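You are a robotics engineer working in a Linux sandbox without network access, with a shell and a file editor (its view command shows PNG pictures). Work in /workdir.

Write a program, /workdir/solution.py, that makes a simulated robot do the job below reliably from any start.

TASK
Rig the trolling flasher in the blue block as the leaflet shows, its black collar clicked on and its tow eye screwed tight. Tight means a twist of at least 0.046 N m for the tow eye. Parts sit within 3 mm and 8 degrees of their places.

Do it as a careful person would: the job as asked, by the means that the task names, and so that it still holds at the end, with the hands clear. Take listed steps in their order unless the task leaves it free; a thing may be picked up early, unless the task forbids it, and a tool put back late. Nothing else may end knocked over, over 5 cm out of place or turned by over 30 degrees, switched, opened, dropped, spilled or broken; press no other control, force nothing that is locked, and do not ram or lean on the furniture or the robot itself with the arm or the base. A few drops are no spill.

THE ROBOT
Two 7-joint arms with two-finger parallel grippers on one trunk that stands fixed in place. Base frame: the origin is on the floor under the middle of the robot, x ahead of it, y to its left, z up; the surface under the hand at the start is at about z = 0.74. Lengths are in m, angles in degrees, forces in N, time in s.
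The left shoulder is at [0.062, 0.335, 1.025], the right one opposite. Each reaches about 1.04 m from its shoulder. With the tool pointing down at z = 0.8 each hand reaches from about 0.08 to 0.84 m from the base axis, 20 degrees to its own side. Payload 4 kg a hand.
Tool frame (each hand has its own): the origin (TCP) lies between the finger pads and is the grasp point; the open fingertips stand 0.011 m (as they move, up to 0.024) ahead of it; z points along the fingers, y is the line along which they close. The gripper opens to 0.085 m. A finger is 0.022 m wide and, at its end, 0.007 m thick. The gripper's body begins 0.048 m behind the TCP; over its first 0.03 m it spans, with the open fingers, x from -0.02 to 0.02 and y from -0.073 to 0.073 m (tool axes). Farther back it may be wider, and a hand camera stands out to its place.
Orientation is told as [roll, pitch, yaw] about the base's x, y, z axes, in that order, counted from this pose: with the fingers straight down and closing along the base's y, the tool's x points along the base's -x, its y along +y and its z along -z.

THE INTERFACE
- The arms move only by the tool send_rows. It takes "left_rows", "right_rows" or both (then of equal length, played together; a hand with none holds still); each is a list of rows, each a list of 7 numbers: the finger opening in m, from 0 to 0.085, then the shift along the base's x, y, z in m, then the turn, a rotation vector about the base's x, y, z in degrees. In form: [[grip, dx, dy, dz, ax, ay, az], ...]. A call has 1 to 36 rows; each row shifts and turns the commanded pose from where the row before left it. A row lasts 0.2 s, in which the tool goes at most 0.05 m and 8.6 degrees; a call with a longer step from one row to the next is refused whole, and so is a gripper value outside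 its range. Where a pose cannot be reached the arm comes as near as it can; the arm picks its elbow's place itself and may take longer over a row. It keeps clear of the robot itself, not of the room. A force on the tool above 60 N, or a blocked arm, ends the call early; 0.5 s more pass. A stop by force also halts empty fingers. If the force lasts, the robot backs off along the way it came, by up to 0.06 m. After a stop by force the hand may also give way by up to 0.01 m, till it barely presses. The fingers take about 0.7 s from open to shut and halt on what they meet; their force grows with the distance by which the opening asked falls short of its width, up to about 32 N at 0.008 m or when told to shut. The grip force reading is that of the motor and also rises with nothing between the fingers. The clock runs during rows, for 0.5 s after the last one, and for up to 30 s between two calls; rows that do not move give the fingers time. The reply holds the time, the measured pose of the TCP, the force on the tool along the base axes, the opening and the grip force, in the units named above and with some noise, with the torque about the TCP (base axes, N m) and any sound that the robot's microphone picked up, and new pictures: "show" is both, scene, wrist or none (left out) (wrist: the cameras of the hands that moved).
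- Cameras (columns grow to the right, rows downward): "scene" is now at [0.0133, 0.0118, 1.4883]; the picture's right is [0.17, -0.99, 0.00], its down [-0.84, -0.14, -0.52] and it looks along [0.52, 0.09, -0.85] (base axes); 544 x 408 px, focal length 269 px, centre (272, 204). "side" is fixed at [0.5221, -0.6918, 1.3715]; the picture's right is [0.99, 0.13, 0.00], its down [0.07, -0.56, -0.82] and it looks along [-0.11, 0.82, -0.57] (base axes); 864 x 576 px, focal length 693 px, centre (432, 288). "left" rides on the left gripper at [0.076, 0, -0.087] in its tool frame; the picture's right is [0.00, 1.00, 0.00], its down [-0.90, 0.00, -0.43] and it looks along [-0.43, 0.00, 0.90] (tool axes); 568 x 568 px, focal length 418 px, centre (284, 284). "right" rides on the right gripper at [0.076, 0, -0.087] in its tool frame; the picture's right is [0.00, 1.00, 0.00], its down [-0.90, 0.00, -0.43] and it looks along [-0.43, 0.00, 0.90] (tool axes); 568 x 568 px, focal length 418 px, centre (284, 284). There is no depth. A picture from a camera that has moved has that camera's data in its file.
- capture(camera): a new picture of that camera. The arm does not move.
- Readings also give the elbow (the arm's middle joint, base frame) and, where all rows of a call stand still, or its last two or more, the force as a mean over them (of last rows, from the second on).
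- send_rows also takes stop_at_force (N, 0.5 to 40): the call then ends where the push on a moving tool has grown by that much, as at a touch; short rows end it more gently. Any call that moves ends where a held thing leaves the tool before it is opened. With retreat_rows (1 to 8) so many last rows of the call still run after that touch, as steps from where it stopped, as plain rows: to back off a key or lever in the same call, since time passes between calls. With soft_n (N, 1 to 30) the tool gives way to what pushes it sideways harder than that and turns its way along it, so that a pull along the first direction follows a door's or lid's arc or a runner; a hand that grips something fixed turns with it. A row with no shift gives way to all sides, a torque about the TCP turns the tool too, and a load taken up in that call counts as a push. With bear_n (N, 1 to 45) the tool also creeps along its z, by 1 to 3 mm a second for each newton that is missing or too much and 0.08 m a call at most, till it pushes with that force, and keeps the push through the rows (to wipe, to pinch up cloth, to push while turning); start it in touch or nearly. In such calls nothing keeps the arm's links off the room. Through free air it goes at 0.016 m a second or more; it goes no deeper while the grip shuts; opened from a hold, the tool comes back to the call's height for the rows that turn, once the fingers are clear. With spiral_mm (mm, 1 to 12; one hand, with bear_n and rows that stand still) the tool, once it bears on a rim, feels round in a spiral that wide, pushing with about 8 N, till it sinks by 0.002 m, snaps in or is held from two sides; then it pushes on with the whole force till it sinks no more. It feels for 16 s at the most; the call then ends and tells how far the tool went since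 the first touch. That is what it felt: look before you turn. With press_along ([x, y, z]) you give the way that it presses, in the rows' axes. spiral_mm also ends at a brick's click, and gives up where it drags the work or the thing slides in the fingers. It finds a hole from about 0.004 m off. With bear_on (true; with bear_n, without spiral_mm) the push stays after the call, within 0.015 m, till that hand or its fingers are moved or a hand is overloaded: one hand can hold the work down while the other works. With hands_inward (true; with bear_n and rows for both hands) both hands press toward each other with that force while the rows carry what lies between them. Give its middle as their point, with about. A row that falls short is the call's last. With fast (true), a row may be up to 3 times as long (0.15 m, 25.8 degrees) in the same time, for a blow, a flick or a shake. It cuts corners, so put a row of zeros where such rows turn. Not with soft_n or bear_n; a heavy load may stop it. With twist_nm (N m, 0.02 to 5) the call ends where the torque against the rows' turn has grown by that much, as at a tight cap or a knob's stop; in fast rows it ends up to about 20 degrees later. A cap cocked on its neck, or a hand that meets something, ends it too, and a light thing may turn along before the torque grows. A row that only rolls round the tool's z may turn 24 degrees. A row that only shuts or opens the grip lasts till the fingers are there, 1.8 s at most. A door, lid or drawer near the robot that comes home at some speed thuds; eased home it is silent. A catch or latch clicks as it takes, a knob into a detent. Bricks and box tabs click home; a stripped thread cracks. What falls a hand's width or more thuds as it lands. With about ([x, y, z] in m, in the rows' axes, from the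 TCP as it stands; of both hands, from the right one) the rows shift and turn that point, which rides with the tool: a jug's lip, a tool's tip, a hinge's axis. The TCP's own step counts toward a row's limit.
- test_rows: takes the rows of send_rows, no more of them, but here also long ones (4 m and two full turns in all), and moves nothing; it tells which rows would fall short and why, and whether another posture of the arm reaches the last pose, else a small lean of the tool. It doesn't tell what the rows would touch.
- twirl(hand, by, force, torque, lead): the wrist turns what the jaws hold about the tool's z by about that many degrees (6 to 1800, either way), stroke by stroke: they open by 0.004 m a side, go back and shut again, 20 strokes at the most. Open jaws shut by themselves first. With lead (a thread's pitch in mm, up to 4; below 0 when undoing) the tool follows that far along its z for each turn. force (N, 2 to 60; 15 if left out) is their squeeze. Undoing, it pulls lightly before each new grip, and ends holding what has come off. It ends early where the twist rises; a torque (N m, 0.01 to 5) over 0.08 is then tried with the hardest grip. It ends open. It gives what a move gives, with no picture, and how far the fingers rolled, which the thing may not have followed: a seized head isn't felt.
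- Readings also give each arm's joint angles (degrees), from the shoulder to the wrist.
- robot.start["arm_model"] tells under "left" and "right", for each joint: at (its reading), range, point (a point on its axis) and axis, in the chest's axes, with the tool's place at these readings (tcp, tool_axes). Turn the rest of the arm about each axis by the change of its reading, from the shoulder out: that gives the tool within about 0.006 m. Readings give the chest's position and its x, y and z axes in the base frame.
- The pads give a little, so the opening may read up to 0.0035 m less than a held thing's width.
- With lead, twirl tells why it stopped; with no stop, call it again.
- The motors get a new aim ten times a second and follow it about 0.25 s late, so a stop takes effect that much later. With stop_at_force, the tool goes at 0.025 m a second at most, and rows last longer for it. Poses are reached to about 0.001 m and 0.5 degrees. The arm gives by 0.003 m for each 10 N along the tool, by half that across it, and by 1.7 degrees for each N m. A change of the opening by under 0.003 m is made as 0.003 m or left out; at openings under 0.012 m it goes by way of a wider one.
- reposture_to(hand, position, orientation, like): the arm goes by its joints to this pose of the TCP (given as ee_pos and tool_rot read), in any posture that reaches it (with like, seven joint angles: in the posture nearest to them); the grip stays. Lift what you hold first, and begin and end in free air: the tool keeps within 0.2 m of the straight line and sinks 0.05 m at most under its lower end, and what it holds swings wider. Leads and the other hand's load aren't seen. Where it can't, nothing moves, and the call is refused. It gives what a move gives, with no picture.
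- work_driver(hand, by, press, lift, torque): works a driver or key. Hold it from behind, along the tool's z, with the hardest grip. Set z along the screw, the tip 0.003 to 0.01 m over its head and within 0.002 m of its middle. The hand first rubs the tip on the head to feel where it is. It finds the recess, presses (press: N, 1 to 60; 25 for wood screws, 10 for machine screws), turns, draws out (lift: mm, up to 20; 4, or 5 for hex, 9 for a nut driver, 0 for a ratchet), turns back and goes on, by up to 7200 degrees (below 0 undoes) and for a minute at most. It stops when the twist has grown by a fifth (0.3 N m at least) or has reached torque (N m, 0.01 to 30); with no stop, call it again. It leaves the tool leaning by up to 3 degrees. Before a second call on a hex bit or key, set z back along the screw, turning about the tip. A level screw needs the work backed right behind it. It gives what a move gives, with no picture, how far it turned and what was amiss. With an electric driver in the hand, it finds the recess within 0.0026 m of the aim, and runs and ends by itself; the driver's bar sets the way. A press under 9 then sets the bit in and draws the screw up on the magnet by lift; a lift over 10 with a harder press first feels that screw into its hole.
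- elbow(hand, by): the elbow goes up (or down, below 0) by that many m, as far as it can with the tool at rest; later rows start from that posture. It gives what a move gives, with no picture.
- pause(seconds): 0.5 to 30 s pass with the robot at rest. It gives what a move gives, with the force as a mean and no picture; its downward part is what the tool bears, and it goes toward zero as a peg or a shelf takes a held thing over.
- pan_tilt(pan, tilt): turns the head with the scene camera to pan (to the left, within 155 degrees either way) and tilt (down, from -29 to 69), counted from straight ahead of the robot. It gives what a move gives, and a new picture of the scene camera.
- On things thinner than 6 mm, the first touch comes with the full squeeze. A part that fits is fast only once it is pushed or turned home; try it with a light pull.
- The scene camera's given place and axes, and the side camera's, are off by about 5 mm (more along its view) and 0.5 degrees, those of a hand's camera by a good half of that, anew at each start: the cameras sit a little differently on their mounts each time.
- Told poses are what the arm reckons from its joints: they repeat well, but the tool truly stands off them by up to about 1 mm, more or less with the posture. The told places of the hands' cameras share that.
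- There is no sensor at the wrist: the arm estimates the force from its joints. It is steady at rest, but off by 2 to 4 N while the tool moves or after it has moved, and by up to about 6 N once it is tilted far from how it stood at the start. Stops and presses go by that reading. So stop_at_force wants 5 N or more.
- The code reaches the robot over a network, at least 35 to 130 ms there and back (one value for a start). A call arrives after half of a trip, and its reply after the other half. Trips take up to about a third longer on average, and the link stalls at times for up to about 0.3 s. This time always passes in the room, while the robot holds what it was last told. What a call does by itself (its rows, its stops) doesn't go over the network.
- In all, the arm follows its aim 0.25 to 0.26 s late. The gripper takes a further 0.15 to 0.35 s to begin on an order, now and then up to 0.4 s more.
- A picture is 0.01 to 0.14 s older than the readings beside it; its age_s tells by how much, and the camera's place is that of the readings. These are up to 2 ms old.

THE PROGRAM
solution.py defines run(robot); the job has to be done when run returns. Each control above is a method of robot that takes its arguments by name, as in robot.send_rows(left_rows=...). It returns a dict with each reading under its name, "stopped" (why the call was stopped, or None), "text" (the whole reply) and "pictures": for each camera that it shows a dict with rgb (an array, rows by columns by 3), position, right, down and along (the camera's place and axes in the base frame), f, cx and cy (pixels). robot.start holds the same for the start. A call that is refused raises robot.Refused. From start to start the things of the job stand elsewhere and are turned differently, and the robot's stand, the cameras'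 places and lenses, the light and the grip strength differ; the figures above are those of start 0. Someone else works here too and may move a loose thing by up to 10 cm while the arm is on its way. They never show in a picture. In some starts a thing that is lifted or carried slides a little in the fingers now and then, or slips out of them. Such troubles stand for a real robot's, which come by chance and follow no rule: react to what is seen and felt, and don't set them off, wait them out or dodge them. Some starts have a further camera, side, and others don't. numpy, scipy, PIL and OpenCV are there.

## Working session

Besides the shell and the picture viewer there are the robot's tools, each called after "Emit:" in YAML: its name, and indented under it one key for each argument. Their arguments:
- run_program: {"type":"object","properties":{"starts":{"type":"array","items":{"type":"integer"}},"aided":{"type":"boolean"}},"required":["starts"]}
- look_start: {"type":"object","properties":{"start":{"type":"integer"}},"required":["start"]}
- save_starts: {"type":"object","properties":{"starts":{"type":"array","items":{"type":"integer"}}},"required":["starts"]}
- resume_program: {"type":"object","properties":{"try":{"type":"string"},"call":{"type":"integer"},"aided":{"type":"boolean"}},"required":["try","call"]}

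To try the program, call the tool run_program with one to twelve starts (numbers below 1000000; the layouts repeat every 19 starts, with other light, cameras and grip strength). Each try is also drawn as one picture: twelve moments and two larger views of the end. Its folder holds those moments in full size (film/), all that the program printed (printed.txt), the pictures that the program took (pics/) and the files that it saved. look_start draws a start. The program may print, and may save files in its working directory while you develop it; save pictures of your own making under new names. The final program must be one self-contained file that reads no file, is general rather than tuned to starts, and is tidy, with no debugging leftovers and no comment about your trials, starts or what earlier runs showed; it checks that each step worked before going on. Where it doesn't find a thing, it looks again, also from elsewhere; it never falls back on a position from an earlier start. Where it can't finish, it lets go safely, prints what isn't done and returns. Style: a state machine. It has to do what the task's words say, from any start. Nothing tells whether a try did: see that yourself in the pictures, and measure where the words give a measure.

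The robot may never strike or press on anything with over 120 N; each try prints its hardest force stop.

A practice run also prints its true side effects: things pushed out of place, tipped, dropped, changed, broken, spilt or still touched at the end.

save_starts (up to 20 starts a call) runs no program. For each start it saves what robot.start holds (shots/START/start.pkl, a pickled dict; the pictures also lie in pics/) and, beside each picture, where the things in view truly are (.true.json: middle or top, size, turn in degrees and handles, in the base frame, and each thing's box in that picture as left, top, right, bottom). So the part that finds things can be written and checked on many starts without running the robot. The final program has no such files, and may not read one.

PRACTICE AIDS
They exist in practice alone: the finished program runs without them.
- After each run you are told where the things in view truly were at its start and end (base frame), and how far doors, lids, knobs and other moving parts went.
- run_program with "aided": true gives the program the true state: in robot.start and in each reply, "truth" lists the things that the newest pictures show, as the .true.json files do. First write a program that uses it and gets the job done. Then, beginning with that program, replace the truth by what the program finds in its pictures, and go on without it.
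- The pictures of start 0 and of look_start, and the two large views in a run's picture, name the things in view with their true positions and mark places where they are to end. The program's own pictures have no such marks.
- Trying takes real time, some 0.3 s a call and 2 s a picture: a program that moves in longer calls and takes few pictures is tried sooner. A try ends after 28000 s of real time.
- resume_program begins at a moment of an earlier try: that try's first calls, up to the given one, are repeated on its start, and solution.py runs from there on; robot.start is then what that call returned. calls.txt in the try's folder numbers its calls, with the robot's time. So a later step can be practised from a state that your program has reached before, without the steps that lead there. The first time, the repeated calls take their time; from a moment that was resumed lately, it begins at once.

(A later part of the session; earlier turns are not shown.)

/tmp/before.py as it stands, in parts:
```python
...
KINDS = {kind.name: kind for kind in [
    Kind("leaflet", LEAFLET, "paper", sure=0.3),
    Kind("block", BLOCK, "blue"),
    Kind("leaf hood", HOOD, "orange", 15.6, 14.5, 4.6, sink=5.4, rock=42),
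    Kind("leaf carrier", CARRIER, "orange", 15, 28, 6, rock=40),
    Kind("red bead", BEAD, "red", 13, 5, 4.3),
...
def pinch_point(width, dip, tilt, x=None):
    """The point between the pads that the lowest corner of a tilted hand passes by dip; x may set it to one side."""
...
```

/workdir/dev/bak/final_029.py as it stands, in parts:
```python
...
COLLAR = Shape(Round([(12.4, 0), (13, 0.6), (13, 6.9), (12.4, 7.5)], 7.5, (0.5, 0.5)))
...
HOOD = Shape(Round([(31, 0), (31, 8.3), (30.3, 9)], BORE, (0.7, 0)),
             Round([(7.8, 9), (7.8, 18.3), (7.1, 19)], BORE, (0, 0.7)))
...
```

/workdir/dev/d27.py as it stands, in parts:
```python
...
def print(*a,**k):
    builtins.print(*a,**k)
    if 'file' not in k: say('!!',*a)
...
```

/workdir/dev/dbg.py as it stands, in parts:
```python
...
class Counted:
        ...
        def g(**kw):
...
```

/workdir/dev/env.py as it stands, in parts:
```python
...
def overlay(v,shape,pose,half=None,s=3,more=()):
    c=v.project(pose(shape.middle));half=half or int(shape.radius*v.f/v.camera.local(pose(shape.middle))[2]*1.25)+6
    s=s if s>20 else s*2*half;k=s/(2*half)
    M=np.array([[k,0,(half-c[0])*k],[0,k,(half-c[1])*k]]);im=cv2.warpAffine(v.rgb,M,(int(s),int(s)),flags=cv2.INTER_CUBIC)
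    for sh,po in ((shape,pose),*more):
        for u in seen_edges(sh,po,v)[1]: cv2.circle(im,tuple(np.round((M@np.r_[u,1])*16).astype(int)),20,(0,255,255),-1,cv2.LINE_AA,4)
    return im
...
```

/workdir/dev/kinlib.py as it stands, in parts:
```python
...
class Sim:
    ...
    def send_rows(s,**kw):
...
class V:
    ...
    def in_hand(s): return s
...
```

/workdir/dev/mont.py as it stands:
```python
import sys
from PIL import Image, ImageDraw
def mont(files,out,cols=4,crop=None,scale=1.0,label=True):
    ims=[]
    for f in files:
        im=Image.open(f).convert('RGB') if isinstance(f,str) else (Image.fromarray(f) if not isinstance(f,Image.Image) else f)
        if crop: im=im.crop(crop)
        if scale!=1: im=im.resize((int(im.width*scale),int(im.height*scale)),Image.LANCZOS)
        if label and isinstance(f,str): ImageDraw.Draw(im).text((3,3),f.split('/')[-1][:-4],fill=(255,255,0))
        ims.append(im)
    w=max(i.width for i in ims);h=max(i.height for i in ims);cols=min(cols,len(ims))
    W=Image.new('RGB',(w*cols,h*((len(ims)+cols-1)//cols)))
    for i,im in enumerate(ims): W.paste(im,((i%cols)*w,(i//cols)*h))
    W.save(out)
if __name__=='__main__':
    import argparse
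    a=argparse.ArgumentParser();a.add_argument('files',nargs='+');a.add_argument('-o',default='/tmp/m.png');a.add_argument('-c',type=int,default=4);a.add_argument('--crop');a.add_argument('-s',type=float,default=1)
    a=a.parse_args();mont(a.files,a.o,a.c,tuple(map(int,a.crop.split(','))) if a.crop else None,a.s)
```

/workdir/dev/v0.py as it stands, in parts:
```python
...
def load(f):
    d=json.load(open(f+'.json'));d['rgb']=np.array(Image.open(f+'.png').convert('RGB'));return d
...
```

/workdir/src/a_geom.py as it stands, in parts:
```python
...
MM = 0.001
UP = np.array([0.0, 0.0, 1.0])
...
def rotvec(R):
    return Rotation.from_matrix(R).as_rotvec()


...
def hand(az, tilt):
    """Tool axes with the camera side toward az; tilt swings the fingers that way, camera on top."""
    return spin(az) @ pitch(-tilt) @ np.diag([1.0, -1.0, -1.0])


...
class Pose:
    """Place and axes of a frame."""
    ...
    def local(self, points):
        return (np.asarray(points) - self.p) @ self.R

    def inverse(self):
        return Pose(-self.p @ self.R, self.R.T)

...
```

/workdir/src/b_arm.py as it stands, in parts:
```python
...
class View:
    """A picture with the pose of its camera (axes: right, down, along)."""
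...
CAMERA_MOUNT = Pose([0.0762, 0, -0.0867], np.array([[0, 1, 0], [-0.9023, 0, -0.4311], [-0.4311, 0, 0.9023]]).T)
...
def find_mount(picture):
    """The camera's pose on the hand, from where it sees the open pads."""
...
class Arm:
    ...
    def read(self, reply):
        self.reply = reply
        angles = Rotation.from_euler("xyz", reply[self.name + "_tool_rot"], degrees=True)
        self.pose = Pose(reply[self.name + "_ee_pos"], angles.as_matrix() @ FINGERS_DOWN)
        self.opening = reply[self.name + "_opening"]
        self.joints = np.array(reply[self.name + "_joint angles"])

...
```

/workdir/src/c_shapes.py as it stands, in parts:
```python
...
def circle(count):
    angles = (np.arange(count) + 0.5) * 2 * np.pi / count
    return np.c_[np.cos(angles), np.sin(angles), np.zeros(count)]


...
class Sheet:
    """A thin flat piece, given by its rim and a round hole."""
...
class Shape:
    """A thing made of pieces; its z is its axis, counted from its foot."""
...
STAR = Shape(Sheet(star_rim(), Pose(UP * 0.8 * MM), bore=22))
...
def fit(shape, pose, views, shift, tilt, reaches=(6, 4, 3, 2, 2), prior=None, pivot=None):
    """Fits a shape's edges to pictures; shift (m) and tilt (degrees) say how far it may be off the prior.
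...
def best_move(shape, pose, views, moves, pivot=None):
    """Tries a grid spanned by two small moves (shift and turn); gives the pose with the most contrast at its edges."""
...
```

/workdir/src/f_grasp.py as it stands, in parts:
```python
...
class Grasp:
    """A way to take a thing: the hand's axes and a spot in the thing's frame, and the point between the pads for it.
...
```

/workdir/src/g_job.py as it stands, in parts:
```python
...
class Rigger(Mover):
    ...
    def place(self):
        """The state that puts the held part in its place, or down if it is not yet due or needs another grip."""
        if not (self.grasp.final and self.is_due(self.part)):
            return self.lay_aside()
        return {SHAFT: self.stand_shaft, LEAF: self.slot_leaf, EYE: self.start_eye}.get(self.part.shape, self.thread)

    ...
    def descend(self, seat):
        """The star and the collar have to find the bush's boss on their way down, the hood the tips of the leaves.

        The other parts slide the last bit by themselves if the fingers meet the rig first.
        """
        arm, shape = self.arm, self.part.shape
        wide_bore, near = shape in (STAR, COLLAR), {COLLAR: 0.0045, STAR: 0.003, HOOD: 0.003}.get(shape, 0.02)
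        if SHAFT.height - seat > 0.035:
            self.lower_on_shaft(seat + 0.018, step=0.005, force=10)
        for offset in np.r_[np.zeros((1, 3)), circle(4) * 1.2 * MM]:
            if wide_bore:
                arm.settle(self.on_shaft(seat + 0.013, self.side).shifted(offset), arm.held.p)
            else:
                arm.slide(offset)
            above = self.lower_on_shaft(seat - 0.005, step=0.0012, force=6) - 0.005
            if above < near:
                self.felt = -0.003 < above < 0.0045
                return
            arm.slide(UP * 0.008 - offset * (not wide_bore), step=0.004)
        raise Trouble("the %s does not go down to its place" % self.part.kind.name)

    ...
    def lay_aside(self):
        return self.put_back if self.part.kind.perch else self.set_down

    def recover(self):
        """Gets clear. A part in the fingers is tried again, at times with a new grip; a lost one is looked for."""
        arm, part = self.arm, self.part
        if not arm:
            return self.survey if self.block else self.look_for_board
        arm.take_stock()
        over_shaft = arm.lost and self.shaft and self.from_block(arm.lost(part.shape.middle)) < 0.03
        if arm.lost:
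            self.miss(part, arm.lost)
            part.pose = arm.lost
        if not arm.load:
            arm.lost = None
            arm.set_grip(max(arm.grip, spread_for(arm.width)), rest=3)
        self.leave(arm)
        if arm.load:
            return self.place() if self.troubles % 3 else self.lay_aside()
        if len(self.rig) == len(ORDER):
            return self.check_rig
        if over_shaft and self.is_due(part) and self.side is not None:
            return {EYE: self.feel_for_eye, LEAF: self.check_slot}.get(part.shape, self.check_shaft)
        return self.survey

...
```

```bash
cd /workdir && cat > dev/tstar.py <<'E'
"""In-hand pose of the star in final runs' pictures. usage: RUN:start ..."""
exec(open('/workdir/dev/env.py').read())
import json
def pic(f):
    j=json.load(open(f[:-4]+'.json'));j['rgb']=cv2.imread(f)[...,::-1].copy();return j
def toolof(f):
    j=json.load(open(f[:-4]+'.json'))
    return Pose(np.array(j['position']),Rotation.from_matrix(np.array([j['right'],j['down'],j['along']]).T).as_matrix())@CAMERA_MOUNT.inverse()
k=KINDS['disc star'];g=Grasp(Pose(),hand(0,k.tilt),UP*k.hold,pinch_point(k.width,k.dip,k.tilt),k.width);prior=g.tool.inverse()
HUB=Shape(Sheet(circle(48)[:,:2]*22.3,Pose(UP*1.2*MM)))
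ims=[]
for a in sys.argv[1:]:
    run,s=a.split(':');d='/workdir/runs/%s_start%s'%(run,s)
    fs=sorted(glob.glob(d+'/pics/*_[lr]*.png'));T=[toolof(f) for f in fs]
    mounts={n:find_mount(pic(d+'/pics/000_%s.png'%n)) for n in('left','right')}
    for i in range(len(fs)-2):
        if abs(T[i].p[2]-.838)<.002 and abs(T[i+1].p[2]-1.014)<.003 and abs(T[i+2].p[2]-1.014)<.003: idx=[[i],[i+1,i+2]]
        elif abs(T[i].p[2]-1.014)<.003 and abs(T[i+1].p[2]-1.014)<.003 and abs(T[i-1].p[2]-1.014)<.003: idx=[[i+1,i+2]] if abs(T[i+2].p[2]-1.014)<.003 else []
        else: continue
        for ii in idx:
            vs=[View(pic(fs[j]),T[j]@mounts[fs[j].split('_')[-1][:-4]],T[j],.061).in_hand() for j in ii]
            out=''
            for sh in(STAR,HUB):
                p,q=fit(sh,prior,vs,[.002,.0005,.002],[1,4,1],reaches=(8,5,3,2,2),pivot=np.zeros(3))
                out+=' | %s rot %s %.2f'%(np.round(prior.local(p.p)/MM,1),np.round(np.degrees(rotvec(prior.R.T@p.R)),1),q)
            print(a,os.path.basename(fs[ii[0]])[:5],out,flush=True)
            if len(ii)==2 and len(ims)<6: ims.append(overlay(vs[0],STAR,prior,half=150,s=500))
mont(ims,'/tmp/m.png',3)
E
timeout 570 python3 dev/tstar.py 030:128 030:124 030:125 030:126 030:127 030:129 030:130 030:131 030:132 030:133 030:134 029:112 029:113 029:114 029:115 029:116 029:118 029:122 026:109
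```

```text
030:128 259_l  | [ 0.3  0.1 -0.7] rot [ 0.8 -2.7  0.2] 0.70 | [ 0.8 -0.2 -2.4] rot [ 0.2 -3.1  0. ] 0.72
030:128 262_l  | [ 0.4 -0.1 -0.5] rot [ 1.  -1.9  0.4] 0.72 | [ 0.9 -0.2 -2.9] rot [ 0.2 -4.7  0. ] 0.79
030:128 296_l  | [-0.4 -0.1 -6.3] rot [ 1.1 -0.1  0. ] 0.64 | [-0.4  0.3 -5.8] rot [ 0.1  3.9 -0. ] 0.84
030:124 201_l  | [ 0.1  0.3 -1.8] rot [ 0.3 -5.8 -0.3] 0.71 | [ 0.6 -0.1 -2.2] rot [ 0.1 -3.7  0. ] 0.71
030:124 204_l  | [ 0.4 -0.  -0.7] rot [-0.4 -3.9  0.2] 0.73 | [ 0.7 -0.1 -2.6] rot [ 0.1 -5.1  0. ] 0.84
030:125 188_r  | [ 0.1 -0.4 -3.3] rot [ 0.2 -8.6  0.1] 0.63 | [ 0.3 -0.5 -2. ] rot [-0.5  3.   0. ] 0.65
030:125 195_r  | [-1.  -0.   0.5] rot [-0.  -1.8 -0.4] 0.71 | [-0.7 -0.  -1.2] rot [ 0.   0.2 -0. ] 0.78
030:126 208_l  | [ 0.7 -0.1 -1.6] rot [ 0.2 -2.6  0. ] 0.69 | [ 1.3 -0.  -3.3] rot [-0.1 -0.1 -0. ] 0.82
030:126 211_l  | [ 0.5 -0.1 -1.7] rot [-0.2 -4.1  0.1] 0.67 | [ 1.3 -0.  -3.4] rot [-0.3 -0.3 -0. ] 0.84
030:127 162_l  | [ 0.8 -0.2 -3.1] rot [ 0.1 -4.9  0.3] 0.62 | [ 1.3 -0.5 -1.9] rot [-0.2  7.3  0. ] 0.72
030:127 166_l  | [ 0.7 -0.5 -0.4] rot [-0.5 -0.   0.4] 0.67 | [ 1.4 -0.4 -2.1] rot [-0.   7.1  0. ] 0.64
030:129 183_r  | [ 0.6  0.5 -1.4] rot [-0.3 -2.8 -0.1] 0.73 | [ 1.5  0.2 -2.9] rot [-0.1  0.6  0. ] 0.79
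030:129 187_r  | [ 0.3  0.  -3.5] rot [ 1.  -7.   0.7] 0.75 | [ 2.2  0.  -5.5] rot [ 0.3  9.2 -0. ] 0.89
030:130 162_l  | [ 0.9  0.1 -2.6] rot [ 0.2 -5.5 -0.3] 0.70 | [ 1.2  0.  -3.4] rot [ 0.2  1.3 -0. ] 0.76
030:130 165_l  | [ 0.9  0.1 -2.9] rot [ 0.  -6.1 -0.3] 0.73 | [ 1.3  0.  -3.8] rot [ 0.4 -0.1  0. ] 0.76
030:131 153_l  | [ 0.4  0.1 -3.6] rot [ 0.2 -6.1  0.1] 0.69 | [ 0.4 -0.5 -1.6] rot [-0.2 -0.5  0. ] 0.84
030:131 156_l  | [ 0.1 -0.4 -2.7] rot [ 0.8 -4.8  0.3] 0.73 | [ 1.2 -0.8 -3.8] rot [-0.2  2.1  0. ] 0.78
030:132 160_l  | [ 0.4  0.2 -1.5] rot [ 0.1 -3.9 -0.1] 0.69 | [ 0.8  0.1 -3.6] rot [ 0.2  1.  -0. ] 0.69
030:132 163_l  | [ 0.6  0.2 -3.7] rot [-0.9 -8.4 -0.4] 0.69 | [ 0.9  0.  -3.8] rot [ 0.5  0.7 -0. ] 0.68
030:133 160_l  | [-0.3 -0.3 -3.2] rot [-0.  -8.   0.4] 0.71 | [ 0.7 -0.8 -3.4] rot [-0.4 -0.4 -0. ] 0.71
030:133 164_l  | [-0.2 -0.8 -1.1] rot [ 0.2 -2.8  0.8] 0.75 | [ 0.8 -0.9 -3.6] rot [-0.5  1.1  0. ] 0.73
030:134 158_l  | [ 0.6 -0.1 -2.3] rot [-0.2 -0.7  0.2] 0.79 | [ 1.  -0.1 -4.2] rot [-0.1  0.4  0. ] 0.84
030:134 164_l  | [-0.3 -0.  -1.9] rot [-0.3 -6.   0.7] 0.76 | [ 1.  -0.1 -3.7] rot [ 0.1 -5.4  0. ] 0.77
029:112 152_l  | [ 0.4 -0.1 -1.7] rot [ 0.2 -2.1  0.1] 0.67 | [ 1.3 -0.1 -3.9] rot [-0.1  0.5  0. ] 0.80
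029:112 155_l  | [ 0.9 -0.1 -2.2] rot [-0.2 -0.2 -0.1] 0.83 | [ 1.3 -0.1 -4.2] rot [-0.1 -0.1  0. ] 0.80
029:113 159_l  | [ 0.6 -0.1 -2.3] rot [-0.2 -3.6  0.8] 0.69 | [ 1.6 -0.2 -3.6] rot [-0.1  1.8  0. ] 0.68
029:113 162_l  | [ 0.8 -0.4 -1.6] rot [ 1.  -0.1  0.7] 0.69 | [ 1.5 -0.4 -2.9] rot [ 0.   3.2 -0. ] 0.79
029:114 155_l  | [-0.3 -0.8 -2.7] rot [-0.1 -4.6  0.5] 0.71 | [ 0.6 -0.8 -3.9] rot [-0.1 -1.3 -0. ] 0.68
029:114 158_l  | [-0.4 -0.7 -1.9] rot [-0.3 -3.6  0.5] 0.71 | [ 0.2 -0.9 -4.3] rot [-0.   0.7  0. ] 0.69
029:115 152_l  | [ 0.7 -0.1 -1.8] rot [-0.4 -1.   0.2] 0.78 | [ 1.  -0.1 -3.5] rot [-0.1 -0.1 -0. ] 0.78
029:115 158_l  | [-0.1 -0.1 -1.4] rot [-0.7 -4.4  0. ] 0.70 | [ 1.4 -0.1 -3.2] rot [ 0.   9.4 -0. ] 0.77
029:116 152_l  | [ 0.6 -0.  -3.1] rot [-0.7 -3.2  0.2] 0.75 | [ 0.7 -0.5 -2.2] rot [-0.3  2.6  0. ] 0.81
029:116 155_l  | [ 0.1 -0.1 -2.8] rot [ 1.3 -3.3  0.2] 0.69 | [ 1.1 -0.  -4.7] rot [-0.1 -0.4  0. ] 0.80
029:118 166_l  | [ 0.9 -0.2 -2.9] rot [ 0.3 -6.5  0.3] 0.66 | [ 1.1 -0.4 -2.8] rot [ 0.1  3.  -0. ] 0.74
029:118 170_l  | [ 0.9 -0.6 -2.2] rot [ 0.6 -4.7  0.7] 0.66 | [ 1.7 -0.4 -2.2] rot [ 0.3  7.1 -0. ] 0.74
029:122 162_l  | [ 1.1 -0.1 -3.1] rot [ 0.  -5.8  0. ] 0.72 | [ 1.4 -0.4 -2.6] rot [ 0.2  3.4 -0. ] 0.76
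029:122 165_l  | [ 1.2 -0.1 -3.6] rot [-0.2 -7.2  0. ] 0.73 | [ 1.4 -0.4 -2.4] rot [ 0.3  3.5 -0. ] 0.81
026:109 211_l  | [ 0.6 -0.  -2.7] rot [-0.4 -4.2  0.5] 0.70 | [ 1.7 -0.  -4.7] rot [-0.1  0.8  0. ] 0.79
026:109 214_l  | [ 0.5 -0.2 -2. ] rot [ 1.  -1.4  0.4] 0.73 | [ 1.3 -0.4 -2.6] rot [ 0.1  3.7 -0. ] 0.78
```

```bash
cd /workdir && python3 - <<'E'
s=open('dev/tstar.py').read()
s=s.replace("""            for sh in(STAR,HUB):
                p,q=fit(sh,prior,vs,[.002,.0005,.002],[1,4,1],reaches=(8,5,3,2,2),pivot=np.zeros(3))
""","""            for sh,vv in((STAR,vs),(STAR,vs[:1]),(HUB,vs)):
                p=best_move(sh,prior,vv,np.c_[np.array([prior.axis*.009,prior.R[:,0]*.003]),np.zeros((2,3))])
                p,q=fit(sh,p,vv,[.001,.0005,.001],.2,reaches=(3,2,2),pivot=np.zeros(3))
""").replace("""out+=' | %s rot %s %.2f'%(np.round(prior.local(p.p)/MM,1),np.round(np.degrees(rotvec(prior.R.T@p.R)),1),q)""","""out+=' | %s %.2f'%(np.round(prior.local(p.p)/MM,1),q)""")
open('dev/tstar.py','w').write(s)
E
timeout 570 python3 dev/tstar.py 030:128 030:124 030:125 030:126 030:127 030:129 030:130 030:131 030:132 030:133 030:134 029:112 029:113 029:114 029:115 029:116 029:118 029:122 026:109; sed -n 205,236p runs/030_start128/calls.txt | awk '{printf "%s:%s:%s ",$1,$2,substr($4,1,4)}'
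```

```text
030:128 259_l  | [ 0.5 -0.   0. ] 0.69 | [ 0.5 -0.   0. ] 0.69 | [ 0.8 -0.  -4. ] 0.78
030:128 262_l  | [ 1.4 -0.2 -1.8] 0.87 | [ 1.3 -0.1 -1.7] 0.85 | [ 0.8 -0.1 -4. ] 0.77
030:128 296_l  | [-0.8 -0.1 -6.8] 0.68 | [-0.6 -0.2 -6.9] 0.71 | [-0.  -0.2 -8.2] 0.78
030:124 201_l  | [ 0.5 -0.   0.1] 0.65 | [ 0.5 -0.   0.1] 0.65 | [ 0.6  0.  -3.6] 0.78
030:124 204_l  | [ 1.2 -0.1 -1.4] 0.85 | [ 1.2 -0.1 -1.4] 0.86 | [ 1.6 -0.1 -3.2] 0.91
030:125 188_r  | [ 0.2 -0.3  0.7] 0.79 | [ 0.2 -0.3  0.7] 0.79 | [ 0.6  0.2 -3.8] 0.70
030:125 195_r  | [-1.1 -0.  -0. ] 0.75 | [-1.1 -0.  -0. ] 0.76 | [-0.7 -0.  -1.3] 0.78
030:126 208_l  | [ 1.  -0.1 -1.4] 0.80 | [ 1.  -0.1 -1.4] 0.80 | [ 1.3 -0.  -3.3] 0.81
030:126 211_l  | [ 1.  -0.1 -1.4] 0.81 | [ 1.  -0.1 -1.4] 0.80 | [ 1.3 -0.  -3.3] 0.83
030:127 162_l  | [ 0.8 -0.3 -0.4] 0.67 | [ 0.8 -0.3 -0.4] 0.67 | [ 1.9 -0.5 -2.8] 0.78
030:127 166_l  | [ 0.9 -0.4 -0.5] 0.71 | [ 1.8 -0.1 -2.7] 0.77 | [ 1.9 -0.4 -3.4] 0.73
030:129 183_r  | [ 1.3 -0.  -3.8] 0.85 | [ 1.3 -0.  -3.8] 0.85 | [ 2.4  0.1 -4.8] 0.81
030:129 187_r  | [-0.1  0.   1.6] 0.73 | [0.  0.  1.4] 0.77 | [ 0.4  0.  -3. ] 0.74
030:130 162_l  | [ 1.  -0.1 -0.1] 0.67 | [ 1.  -0.1 -0.1] 0.67 | [ 1.4 -0.  -4.3] 0.78
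030:130 165_l  | [ 1.2 -0.1 -0.6] 0.73 | [ 1.9 -0.1 -1.9] 0.86 | [ 2.3 -0.1 -3.9] 0.92
030:131 153_l  | [ 0.9 -0.4 -0.2] 0.77 | [ 0.9 -0.4 -0.2] 0.77 | [ 0.1 -0.   0.8] 0.91
030:131 156_l  | [ 1.1 -0.  -2.7] 0.84 | [ 0.9 -0.4 -0. ] 0.78 | [ 0.4 -0.4 -2. ] 0.83
030:132 160_l  | [0.3 0.  2.8] 0.68 | [0.3 0.  2.8] 0.68 | [0.6 0.  1. ] 0.67
030:132 163_l  | [ 1.5 -0.1 -1.9] 0.83 | [ 1.5 -0.2 -1.9] 0.81 | [ 1.9 -0.2 -3.8] 0.82
030:133 160_l  | [ 0.6  0.  -1.9] 0.80 | [ 0.6  0.  -1.9] 0.80 | [-0.1 -0.1 -3.9] 0.74
030:133 164_l  | [ 0.5 -0.  -1.6] 0.79 | [ 0.5 -0.1 -1.5] 0.78 | [ 0.6 -0.5 -2. ] 0.75
030:134 158_l  | [ 0.6 -0.1 -2.3] 0.84 | [ 0.6 -0.1 -2.3] 0.84 | [ 1.  -0.1 -4.2] 0.85
030:134 164_l  | [ 0.6 -0.1 -2.2] 0.86 | [ 0.6 -0.1 -2.2] 0.86 | [ 0.8 -0.1 -4.1] 0.89
029:112 152_l  | [0.9 0.  0.3] 0.67 | [0.9 0.  0.3] 0.67 | [ 1.2 -0.1 -4. ] 0.80
029:112 155_l  | [ 0.9 -0.1 -2.2] 0.84 | [ 0.9 -0.3  0.7] 0.73 | [ 2.  -0.  -3.5] 0.68
029:113 159_l  | [0.6 0.2 0.9] 0.62 | [0.6 0.2 0.9] 0.62 | [ 1.8 -0.1 -4.6] 0.77
029:113 162_l  | [ 1.5 -0.1 -3.1] 0.81 | [ 1.4 -0.3 -0.6] 0.72 | [ 1.8 -0.1 -4.8] 0.83
029:114 155_l  | [ 0.4 -0.1 -2.8] 0.80 | [ 0.4 -0.1 -2.8] 0.80 | [-0.1  0.  -5.3] 0.72
029:114 158_l  | [ 0.5 -0.  -2.8] 0.82 | [ 0.5 -0.1 -2.8] 0.81 | [-0.2 -0.4 -2. ] 0.85
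029:115 152_l  | [ 0.7 -0.1 -1.7] 0.82 | [ 0.7 -0.1 -1.7] 0.82 | [ 1.  -0.1 -3.4] 0.77
029:115 158_l  | [ 0.7 -0.1 -1.8] 0.82 | [ 0.6 -0.1 -1.6] 0.79 | [-0.1 -0.1 -3.2] 0.68
029:116 152_l  | [ 0.7 -0.  -2.6] 0.82 | [ 0.7 -0.  -2.6] 0.82 | [ 1.  -0.  -4.5] 0.82
029:116 155_l  | [ 0.7 -0.  -2.7] 0.83 | [ 0.7 -0.1 -2.7] 0.83 | [ 1.7  0.1 -3.9] 0.70
029:118 166_l  | [0.8 0.  2.4] 0.74 | [0.8 0.  2.4] 0.74 | [ 1.5  0.1 -5.2] 0.75
029:118 170_l  | [ 0.9 -0.   2.3] 0.73 | [ 0.9 -0.   2.3] 0.76 | [ 1.2 -0.   0.6] 0.76
029:122 162_l  | [ 1.1 -0.3  0.1] 0.72 | [ 1.1 -0.3  0.1] 0.72 | [ 1.7 -0.2 -4.8] 0.77
029:122 165_l  | [ 1.2 -0.3  0. ] 0.76 | [ 1.2 -0.3 -0. ] 0.76 | [ 1.5 -0.4 -1.6] 0.85
026:109 211_l  | [ 0.5 -0.3  0.8] 0.55 | [ 0.5 -0.3  0.8] 0.55 | [ 0.8  0.1 -5.5] 0.73
026:109 214_l  | [ 1.4 -0.1 -3.2] 0.85 | [ 1.4 -0.1 -3.2] 0.83 | [ 1.8 -0.  -5.1] 0.87
205:584.4:send 206:585.5:send 207:587.8:send 208:589.7:repo 209:593.0:repo 210:595.4:repo 211:596.3:send 212:597.7:send 213:599.0:send 214:600.8:send 215:602.6:send 216:604.3:send 217:606.6:send 218:608.4:send 219:609.4:send 220:612.1:repo 221:613.1:send 222:614.5:send 223:616.1:send 224:617.9:send 225:619.6:send 226:621.4:send 227:624.4:send 228:630.4:send 229:632.1:send 230:633.9:send 231:636.6:send 232:637.8:send 233:639.5:send 234:641.3:send 235:643.1:send 236:644.9:send 
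```

```bash
cd /workdir && cat > solution.py <<'E'
import numpy as np
def show(tag,r):
    print(tag,r.get('t'),r.get('left_ee_pos'),r.get('left_tool_rot'),r.get('left_force'),r.get('left_opening'),(r.get('stopped') or '')[:60])
    for a in r.get('truth') or []:
        if a['name'] in('disc star','star bush','flasher shaft','keel weight'): print('    ',a['name'],a['centre'],a.get('tilt'),a.get('yaw'))
def run(robot):
    show('start',robot.start)
    show('look',robot.send_rows(left_rows=[[0,0,0,0,0,0,0]]*3,show='both'))
    show('down',robot.send_rows(left_rows=[[0,0,0,-.001,0,0,0]]*2+[[0]*7]*2,show='both'))
    show('down',robot.send_rows(left_rows=[[0,0,0,-.001,0,0,0]]*2+[[0]*7]*2,show='both'))
    show('up',robot.send_rows(left_rows=[[0,0,0,.004,0,0,0]]*4+[[0]*7]*2,show='both'))
E
```

```text
(no output)
```

Emit:
resume_program:
  try: "030_start128"
  call: 231
  aided: true

```text
start 128: the program ran to its end; ended at 642 s after 4 calls; force stops 0; side effects: fl star is still touched; picture: runs/031_start128/film.png
truly, at the start (base frame, m): keel weight middle [0.253, -0.231, 0.766], turned 121.0 degrees; green rig bead middle [0.383, -0.007, 0.763], turned 78.0 degrees; star bush middle [0.317, 0.333, 0.75], turned -68.0 degrees; disc star middle [0.44, 0.2, 0.779], turned -90.0 degrees; red rig bead middle [0.371, 0.218, 0.763], turned 6.0 degrees; leaf carrier middle [0.488, 0.071, 0.775], turned 38.0 degrees; core tube middle [0.475, -0.215, 0.783], turned -90.0 degrees; rotor leaf middle [0.461, -0.275, 0.804], turned 0.0 degrees; rotor leaf middle [0.461, -0.32, 0.804], turned 0.0 degrees; rotor leaf middle [0.461, -0.365, 0.804], turned 0.0 degrees; rotor leaf middle [0.461, -0.41, 0.804], turned 0.0 degrees; leaf hood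 middle [0.251, -0.392, 0.767], turned -112.0 degrees; red rig bead middle [0.499, -0.024, 0.763], turned 148.0 degrees; nose cone middle [0.29, -0.31, 0.765], turned -90.0 degrees; green rig bead middle [0.288, -0.031, 0.763], turned 137.0 degrees; flasher shaft middle [0.35, -0.076, 0.772], turned 0.0 degrees
truly, at the end (base frame, m): keel weight middle [0.425, -0.091, 0.795], turned 133.0 degrees; green rig bead middle [0.425, -0.091, 0.808], turned 80.0 degrees; star bush middle [0.425, -0.091, 0.822], turned -158.0 degrees; disc star middle [0.425, -0.091, 0.833], turned -91.0 degrees; red rig bead middle [0.371, 0.218, 0.763], turned 6.0 degrees; leaf carrier middle [0.488, 0.071, 0.775], turned 38.0 degrees; core tube middle [0.475, -0.215, 0.783], turned -90.0 degrees; rotor leaf middle [0.461, -0.275, 0.804], turned 0.0 degrees; rotor leaf middle [0.461, -0.32, 0.804], turned 0.0 degrees; rotor leaf middle [0.461, -0.365, 0.804], turned 0.0 degrees; rotor leaf middle [0.461, -0.41, 0.804], turned 0.0 degrees; leaf hood middle [0.251, -0.392, 0.767], turned -112.0 degrees; red rig bead middle [0.302, -0.195, 0.763], turned 131.0 degrees; nose cone middle [0.29, -0.31, 0.766], turned -90.0 degrees; green rig bead middle [0.288, -0.031, 0.763], turned 137.0 degrees; flasher shaft middle [0.425, -0.09, 0.873], turned 90.0 degrees
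start 636.6 [0.4255, -0.0843, 0.8398] [0.0, 52.6, 88.6] [-0.1, -0.9, 3.0] 0.059 stopped in row 11 (left hand): the force on the tool changed
     keel weight [0.425, -0.091, 0.795] 1 133.0
     star bush [0.425, -0.091, 0.822] 2 -158.0
     disc star [0.425, -0.092, 0.822] 2 -91.0
     flasher shaft [0.425, -0.091, 0.873] 1 90.0
look 637.8 [0.4255, -0.0843, 0.8398] [0.0, 52.6, 88.6] [-0.1, -0.9, 2.9] 0.059 
     keel weight [0.425, -0.091, 0.795] 1 133.0
     star bush [0.425, -0.091, 0.822] 2 -158.0
     disc star [0.425, -0.092, 0.822] 2 -91.0
     flasher shaft [0.425, -0.091, 0.873] 1 90.0
down 639.2 [0.4256, -0.0843, 0.8395] [-0.1, 52.7, 88.5] [-0.2, -0.4, 6.1] 0.059 
     keel weight [0.425, -0.091, 0.795] 1 133.0
     star bush [0.425, -0.091, 0.822] 2 -158.0
     disc star [0.425, -0.092, 0.821] 2 -91.0
     flasher shaft [0.425, -0.091, 0.873] 1 90.0
down 640.6 [0.4255, -0.0845, 0.8393] [-0.3, 52.8, 88.3] [0.2, 0.0, 8.6] 0.059 
     keel weight [0.425, -0.091, 0.795] 1 133.0
     star bush [0.425, -0.091, 0.821] 2 -158.0
     disc star [0.425, -0.092, 0.821] 2 -91.0
     flasher shaft [0.425, -0.092, 0.873] 1 90.0
up 642.4 [0.4252, -0.0838, 0.8512] [-0.1, 52.6, 88.6] [-1.0, 0.4, 0.1] 0.059 
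     keel weight [0.425, -0.091, 0.795] 0 133.0
     star bush [0.425, -0.091, 0.822] 0 -158.0
     disc star [0.425, -0.091, 0.833] 2 -91.0
     flasher shaft [0.425, -0.09, 0.873] 0 90.0
```

```bash
cd /workdir && cp dev/bak/final_029.py solution.py && python3 - <<'E'
import sys; sys.path.insert(0,'/workdir/dev'); from sub import sub
sub('g_job.py','{COLLAR: 0.0045, STAR: 0.003, HOOD: 0.003}','{COLLAR: 0.0045, STAR: 0.006, HOOD: 0.003}')
sub('g_job.py','''            return self.place() if self.troubles % 3 else self.lay_aside()
''','''            return self.place() if self.troubles % 3 and part.shape is not STAR else self.lay_aside()
''')
E
sed -n 48,195p src/d_world.py; grep -n "^def hand_boxes" -A24 src/b_arm.py; grep -n "^def pinching\|^def pinch_point\|^def fingertip" -A8 src/*.py | grep -v "^--" | cut -d- -f3- | head -36
```

```text
        self.shape, self.pose = shape, pose

    @property
    def middle(self):
        return self.pose(self.shape.middle)

    @property
    def cloud(self):
        return self.pose(self.shape.cloud)


class Thing(Body):
    def __init__(self, kind, pose, fallen=False):
        super().__init__(kind.shape, pose)
        self.kind, self.fallen, self.slot, self.measured = kind, fallen, None, False

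    @property
    def perched(self):
        return self.kind.perch > 0 and not self.fallen

    @property
    def stands(self):
        return self.shape is SHAFT or lean(self.pose.axis) < 42

    @property
    def flat(self):
        """Whether it is a leaf or the star, and has fallen."""
        return self.fallen and self.shape in (LEAF, STAR)

    def ends(self):
        """Its pose, and the one with the other end up if that is all the same."""
        return [self.pose, reversed_pose(self.shape, self.pose)][:1 + self.kind.reversible]


def reversed_pose(shape, pose):
    return pose @ Pose(UP * shape.height, np.diag([1.0, -1.0, -1.0]))


def box_gaps(boxes, points):
    """Least distance from points to boxes; below zero inside."""
    if not len(points):
        return 1.0
    q = np.maximum(boxes[:, None, 0] - points, points - boxes[:, None, 1])
    return (norm(np.maximum(q, 0)) + np.minimum(q.max(2), 0)).min()


def box_corners(boxes):
    choice = np.array([[i & 1, i & 2, i & 4] for i in range(8)]) > 0
    return np.where(choice, boxes[:, None, 1], boxes[:, None, 0]).reshape(-1, 3)


class Bench:
    """The board on the table with the fixtures, the loose parts and the rig."""

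    def __init__(self, board):
        self.board, self.half = board, BOARD.corners.max(0)[:2]
        self.fixtures, self.loose, self.rig = [], [], []
        self.rim = board(Sheet(np.array([[-1, -1], [1, -1], [1, 1], [-1, 1]]) * self.half / MM).edges(None)[0])

    def inset(self, points):
        """How far inside the board's edge points lie."""
        return (self.half - abs(self.board.local(points)[..., :2])).min(-1)

    def off_table(self, points):
        return self.board.local(points)[..., 0] < -self.half[0] - APRON

    def floor(self, points):
        return np.where(self.inset(points) > 0, BOARD_Z, TABLE_Z)

    def outward(self, point):
        """The way out over the board's nearest edge, in degrees."""
        local = self.board.local(point)[:2]
        return self.board.yaw + azimuth(local * (self.half - abs(local) <= self.inset(point)))

    def settled(self, shape, pose):
        """Where a part comes to rest after a slide: level on the board, or leaning off its edge."""
        middle, k = pose(shape.middle), abs(pose.R[2]).argmax()
        pose = shape.resting(swing(pose.R[:, k], UP * np.sign(pose.R[2, k])) @ pose.R, middle, BOARD_Z)
        edge = at_height(middle + self.inset(middle) * heading(self.outward(middle)), BOARD_Z)
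        return pose if self.inset(middle) > 0 else Pose(edge, tipped(self.outward(middle), 19)) @ Pose(-edge) @ pose

    def rim_near(self, thing):
        """The board's edge, where it rises above a thing's foot."""
        return self.rim if self.floor(thing.middle) < BOARD_Z else self.rim[:0]

    def forget(self, thing):
        self.loose = [each for each in self.loose if each is not thing]

    def bodies(self, *but):
        return [body for body in self.fixtures + self.loose + self.rig if body not in but]

    def cloud(self, *but):
        return np.concatenate([body.cloud for body in self.bodies(*but)])

    def room(self, tool, boxes, cloud):
        """The gap between a hand and the nearest point of a cloud, up to 50 mm."""
        corners = tool(box_corners(boxes))
        near = np.all((cloud > corners.min(0) - 0.05) & (cloud < corners.max(0) + 0.05), axis=1)
        return min(0.05, box_gaps(boxes, tool.local(cloud[near])))

    def headroom(self, tool, boxes):
        """The gap between a hand and the board or table."""
        corners = tool(box_corners(boxes))
        return min((corners[:, 2] - self.floor(corners)).min(), self.room(tool, boxes, self.rim))


def pinch_point(width, dip, tilt, x=None):
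    """The point between the pads that the lowest corner of a tilted hand passes by dip; x may set it to one side."""
    sine, cosine = np.sin(np.radians(tilt)), np.cos(np.radians(tilt))
    if x is None:
        x = -max(0.0, PAD_HALF - dip / (abs(sine) + cosine)) * np.clip(tilt / 25, -1, 1)
    back = (dip - PAD_HALF * abs(sine) - x * sine) / cosine
    return np.array([x, 0, fingertip(width) - back])


def upright_tilt(axis):
    """The tilt of the hand that stands up an axis given in the tool frame."""
    return np.degrees(np.arctan2(axis[0], -axis[2]))


def pinching(point, R, pinch):
    """The tool pose with axes R that has its pinch point at point."""
    return Pose(point - R @ pinch, R)


def swung(pose, point, degrees):
    """A pose turned about the vertical through a point."""
    return Pose(point, spin(degrees)) @ Pose(-point) @ pose


def blend(a, b, share):
    return Pose(a.p + share * (b.p - a.p), turn(share * rotvec(b.R @ a.R.T)) @ a.R)


def spread(poses, step=0.015):
    """Poses at small steps along a path."""
    dense = []
    for a, b in zip(poses, poses[1:]):
        count = int(max(norm(b.p - a.p), 0.15 * norm(rotvec(b.R @ a.R.T))) / step) + 1
        dense += [blend(a, b, k / count) for k in range(count)]
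    return dense + [poses[-1]]


def slide_path(middle, start, end, step=0.015):
    """The moves of a flat part from one turn about its middle and shift to another, at small steps."""
    count = int(max(norm(end[1] - start[1]), 0.15 * np.radians(abs(end[0] - start[0]))) / step) + 2
    return [swung(Pose(), middle, angle).shifted(shift)
            for angle, shift in zip(np.linspace(start[0], end[0], count), np.linspace(start[1], end[1], count))]
src/b_arm.py:105:def fingertip(opening):
    """How far the fingertips stand ahead of the TCP."""
    return np.sqrt(57.15 ** 2 - (opening / MM / 2 - 5.3) ** 2) * MM - 32.9 * MM


def pad_edges():
    """Edges of the open pads in the tool frame, with the way to their brighter side."""
    face, tip = 42.6, 10.4
    lines = [((11, face + 1.35, -25), (11, face + 1.35, 5), 14, (0, 1, 0)),
src/d_world.py:154:def pinch_point(width, dip, tilt, x=None):
    """The point between the pads that the lowest corner of a tilted hand passes by dip; x may set it to one side."""
    sine, cosine = np.sin(np.radians(tilt)), np.cos(np.radians(tilt))
    if x is None:
        x = -max(0.0, PAD_HALF - dip / (abs(sine) + cosine)) * np.clip(tilt / 25, -1, 1)
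    back = (dip - PAD_HALF * abs(sine) - x * sine) / cosine
    return np.array([x, 0, fingertip(width) - back])


src/d_world.py:168:def pinching(point, R, pinch):
    """The tool pose with axes R that has its pinch point at point."""
    return Pose(point - R @ pinch, R)


def swung(pose, point, degrees):
    """A pose turned about the vertical through a point."""
    return Pose(point, spin(degrees)) @ Pose(-point) @ pose
```

```bash
cd /workdir && grep -n "^def slide_path" -A12 src/*.py | cut -d- -f3-; grep -n "^class Plan" -A24 src/*.py | cut -d- -f3-; sed -n 244,262p src/c_shapes.py; grep -n "def off_table" -A12 src/*.py | cut -d- -f3-; sed -n 14,30p src/a_geom.py; cat dev/kinhem.py | head -40; sed -n 1,19p dev/kinlib.py; ls dev
```

```text
src/d_world.py:191:def slide_path(middle, start, end, step=0.015):
    """The moves of a flat part from one turn about its middle and shift to another, at small steps."""
    count = int(max(norm(end[1] - start[1]), 0.15 * np.radians(abs(end[0] - start[0]))) / step) + 2
    return [swung(Pose(), middle, angle).shifted(shift)
            for angle, shift in zip(np.linspace(start[0], end[0], count), np.linspace(start[1], end[1], count))]
src/c_shapes.py:176:class Plan:
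    """A shape as seen from straight above."""

    def __init__(self, shape, pose):
        size = int(shape.radius / MM) + 30
        self.corner, drawn = pose(shape.middle)[:2] - size * MM, np.zeros((2 * size, 2 * size), np.uint8)
        for piece in shape.pieces:
            frame = pose @ piece.place
            piece.draw(drawn, lambda points: ((frame(points)[:, :2] - self.corner)[:, ::-1] / MM).astype(np.float32))
        outward, inward = (cv2.distanceTransform(side, cv2.DIST_L2, 5) for side in (1 - drawn, drawn))
        self.distance = (outward - inward) * MM

    def outside(self, points):
        """How far points lie outside its outline."""
        cells = np.round((points[:, :2] - self.corner) / MM).astype(int)
        return self.distance[tuple(np.clip(cells, 0, len(self.distance) - 1).T)]

    def around(self, gap):
        return self.corner + np.argwhere(abs(self.distance - gap) < 0.5 * MM) * MM


def star_half_width(out):
    return 90 - np.sqrt(60.1 ** 2 - out ** 2)


# What belongs to a thing and stays when it is taken, in that thing's frame.
STANDS = {
    LEAFLET: Shape(*[Sheet([(-3, y), (305, y), (305, y + 115), (-3, y + 115)], EASEL) for y in range(-230, 230, 115)]),
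    BLOCK: Shape(*[Box((near, -24, 0), (near + 12, 24, 8), Pose(R=spin(90 * k)))
                   for k, near in enumerate((50, 35, 50, 35))]),
    SHAFT: Shape(*[Box((top, -half, z - 6), (14, half, z + 6)) for top, half in ((2, 15), (-7, 5)) for z in (94, 164)]),
    STAR: Shape(Round([(14, -20), (14, 0)]), Round([(7, 0), (7, 8)])),
    LEAF: Shape(Box((-16, -22.5, -6), (16, 22.5, 0)), Box((-14, -4, 0), (14, 4, 16))),
    TUBE: Shape(Round([(2.2, 0), (2.2, 12)]))}


def hand_boxes(opening):
    """The hand as boxes in the tool frame: pads, fingers, links, body, camera and wrist."""
    face, tip = opening / 2 / MM, fingertip(opening) / MM
    sided = [((-11, face, tip - 37.5), (11, face + 6.5, tip)),
             ((-8, face + 6, tip - 22), (8, face + 13, tip - 2)),
             ((-14, face + 1, tip - 50), (14, face + 20, tip - 22)),
             ((-20, min(face, 8), -62), (20, face / 2 + 46, tip - 47))]
    boxes = sided + [((a[0], -b[1], a[2]), (b[0], -a[1], b[2])) for a, b in sided]
src/d_world.py:111:    def off_table(self, points):
        return self.board.local(points)[..., 0] < -self.half[0] - APRON

    def floor(self, points):
        return np.where(self.inset(points) > 0, BOARD_Z, TABLE_Z)

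    def outward(self, point):
        """The way out over the board's nearest edge, in degrees."""
        local = self.board.local(point)[:2]
        return self.board.yaw + azimuth(local * (self.half - abs(local) <= self.inset(point)))

    def settled(self, shape, pose):
        """Where a part comes to rest after a slide: level on the board, or leaning off its edge."""
A state that finds something amiss raises Trouble. That leads to recover, which tries again or looks for the part;
after several troubles in one step it leads to finish, which lets go and tells what is left undone.
"""
import collections
import contextlib
import copy
import itertools

import cv2
import numpy as np
from scipy.spatial import cKDTree
from scipy.spatial.transform import Rotation

MM = 0.001
UP = np.array([0.0, 0.0, 1.0])
FINGERS_DOWN = np.diag([-1.0, 1.0, -1.0])
TABLE_Z, BOARD_Z = 0.74, 0.758
"""kinhem.py seeds... : planner test for a part moved by someone to a tight place"""
exec(open('/workdir/dev/kinflat.py').read().split("for seed in")[0].replace("what=sys.argv[1]",""))
for seed in eval(sys.argv[1]):
    rng=np.random.default_rng(seed);t0=time.time();r,job=make(seed%19);b=job.bench
    forward(job,int(rng.choice([1,2,3,5,6,7,13,14,15,16,17])));n0=len(job.rig)
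    part=sorted([t for t in b.loose if job.is_due(t)],key=lambda t:job.from_block(t.middle))[0];src=part.middle
    c=b.cloud(part);c=c[c[:,2]<BOARD_Z+.04];tree=cKDTree(c[:,:2]);R=part.pose.R if abs(lean(part.pose.axis)-25)>20 else np.eye(3)
    for k in range(5000):
        xy=(src if k<300 else job.block.pose.p)+np.r_[rng.uniform(-.1,.1,2),0]
        part.pose=part.shape.resting(spin(rng.uniform(0,360))@R,xy,BOARD_Z)
        if b.inset(xy)>.012 and .004<tree.query(part.cloud[:,:2])[0].min()<.012 and job.from_block(xy)>.05: break
    LOG.clear();LOG.append('%s n=%d from block %s gap %.0f:'%(part.kind.name,n0,(xy-job.block.pose.p)[:2].round(3),tree.query(part.cloud[:,:2])[0].min()/MM))
    job.part=part;state=job.approach;n=0;job.arm=job.arms[0]
    while len(job.rig)==n0 and n<60:
        try:
            nm=state.__name__;t1=time.time();state=state();n+=1
            if nm=='slide_part': LOG.append('-> %s (%.0fs)'%((part.middle-job.block.pose.p)[:2].round(3),time.time()-t1))
        except Trouble as e:
            LOG.append('\n   TROUBLE %s in %s'%(e,state.__name__));break
    print(seed,'%.0fs'%(time.time()-t0),' '.join(LOG).replace('settled ','>'),'' if len(job.rig)>n0 else 'FAIL',flush=True)
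"""offline kinematic test of the planner: kinsim.py layouts..."""
exec(open('/workdir/dev/teye.py').read().split("if __name__")[0])
import time
class Sim:
    class Refused(Exception): pass
    def __init__(s,N):
        s.start=pickle.load(open('/workdir/shots/%d/start.pkl'%N,'rb'));s.ch={n:Chain(s.start,n) for n in('left','right')}
        s.q={n:PARKED.copy() for n in s.ch};s.p={n:s.ch[n].forward(s.q[n])[0] for n in s.ch};s.o={n:.085 for n in s.ch};s.hops=0
        s.start={**s.start,**s.reply()}
    def reply(s):
        r=dict(stopped=None,text='heard: snap',t=0)
        for n in s.ch:
            r[n+'_ee_pos']=s.p[n].p;r[n+'_tool_rot']=Rotation.from_matrix(s.p[n].R@FINGERS_DOWN).as_euler('xyz',degrees=True)
            r[n+'_opening']=s.o[n];r[n+'_force']=[0,0,0];r[n+'_joint angles']=s.q[n]
        return r
    def send_rows(s,**kw):
        for n in s.ch:
            for row in kw.get(n+'_rows',[]):
                g=s.p[n].nudged(np.r_[row[1:4],np.radians(row[4:])])
bak
bench0.st
bench1.st
bench10.st
bench11.st
bench12.st
bench13.st
bench14.st
bench15.st
bench16.st
bench17.st
bench18.st
bench2.st
bench3.st
bench4.st
bench5.st
bench6.st
bench7.st
bench8.st
bench9.st
brief.py
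collect.py
d20.py
d21.py
d23.py
d24.py
d25.py
d27.py
dbg.py
drive.py
drop43.st
drop44.st
drop46.st
drop48.st
drop49.st
drop51.st
drop53.st
drop56.st
e1.py
e2.py
e3.py
e4.py
e5.py
e6.py
e7.py
ends.py
env.py
kd.py
kin.py
kinflat.py
kinhem.py
kinlib.py
kinsim.py
lib0.py
mont.py
mv.py
replan.py
seq.py
show.py
strip.py
sub.py
tcarry.py
tclose.py
teye.py
teye2.py
tflat.py
tgrasp.py
theld.py
theld_new.py
tlean.py
tops.py
tplumb.py
tplumb2.py
tr.py
tresurvey.py
tri.py
trotor.py
trotor2.py
trotor3.py
tstar.py
tsurvey.py
v0.py
```

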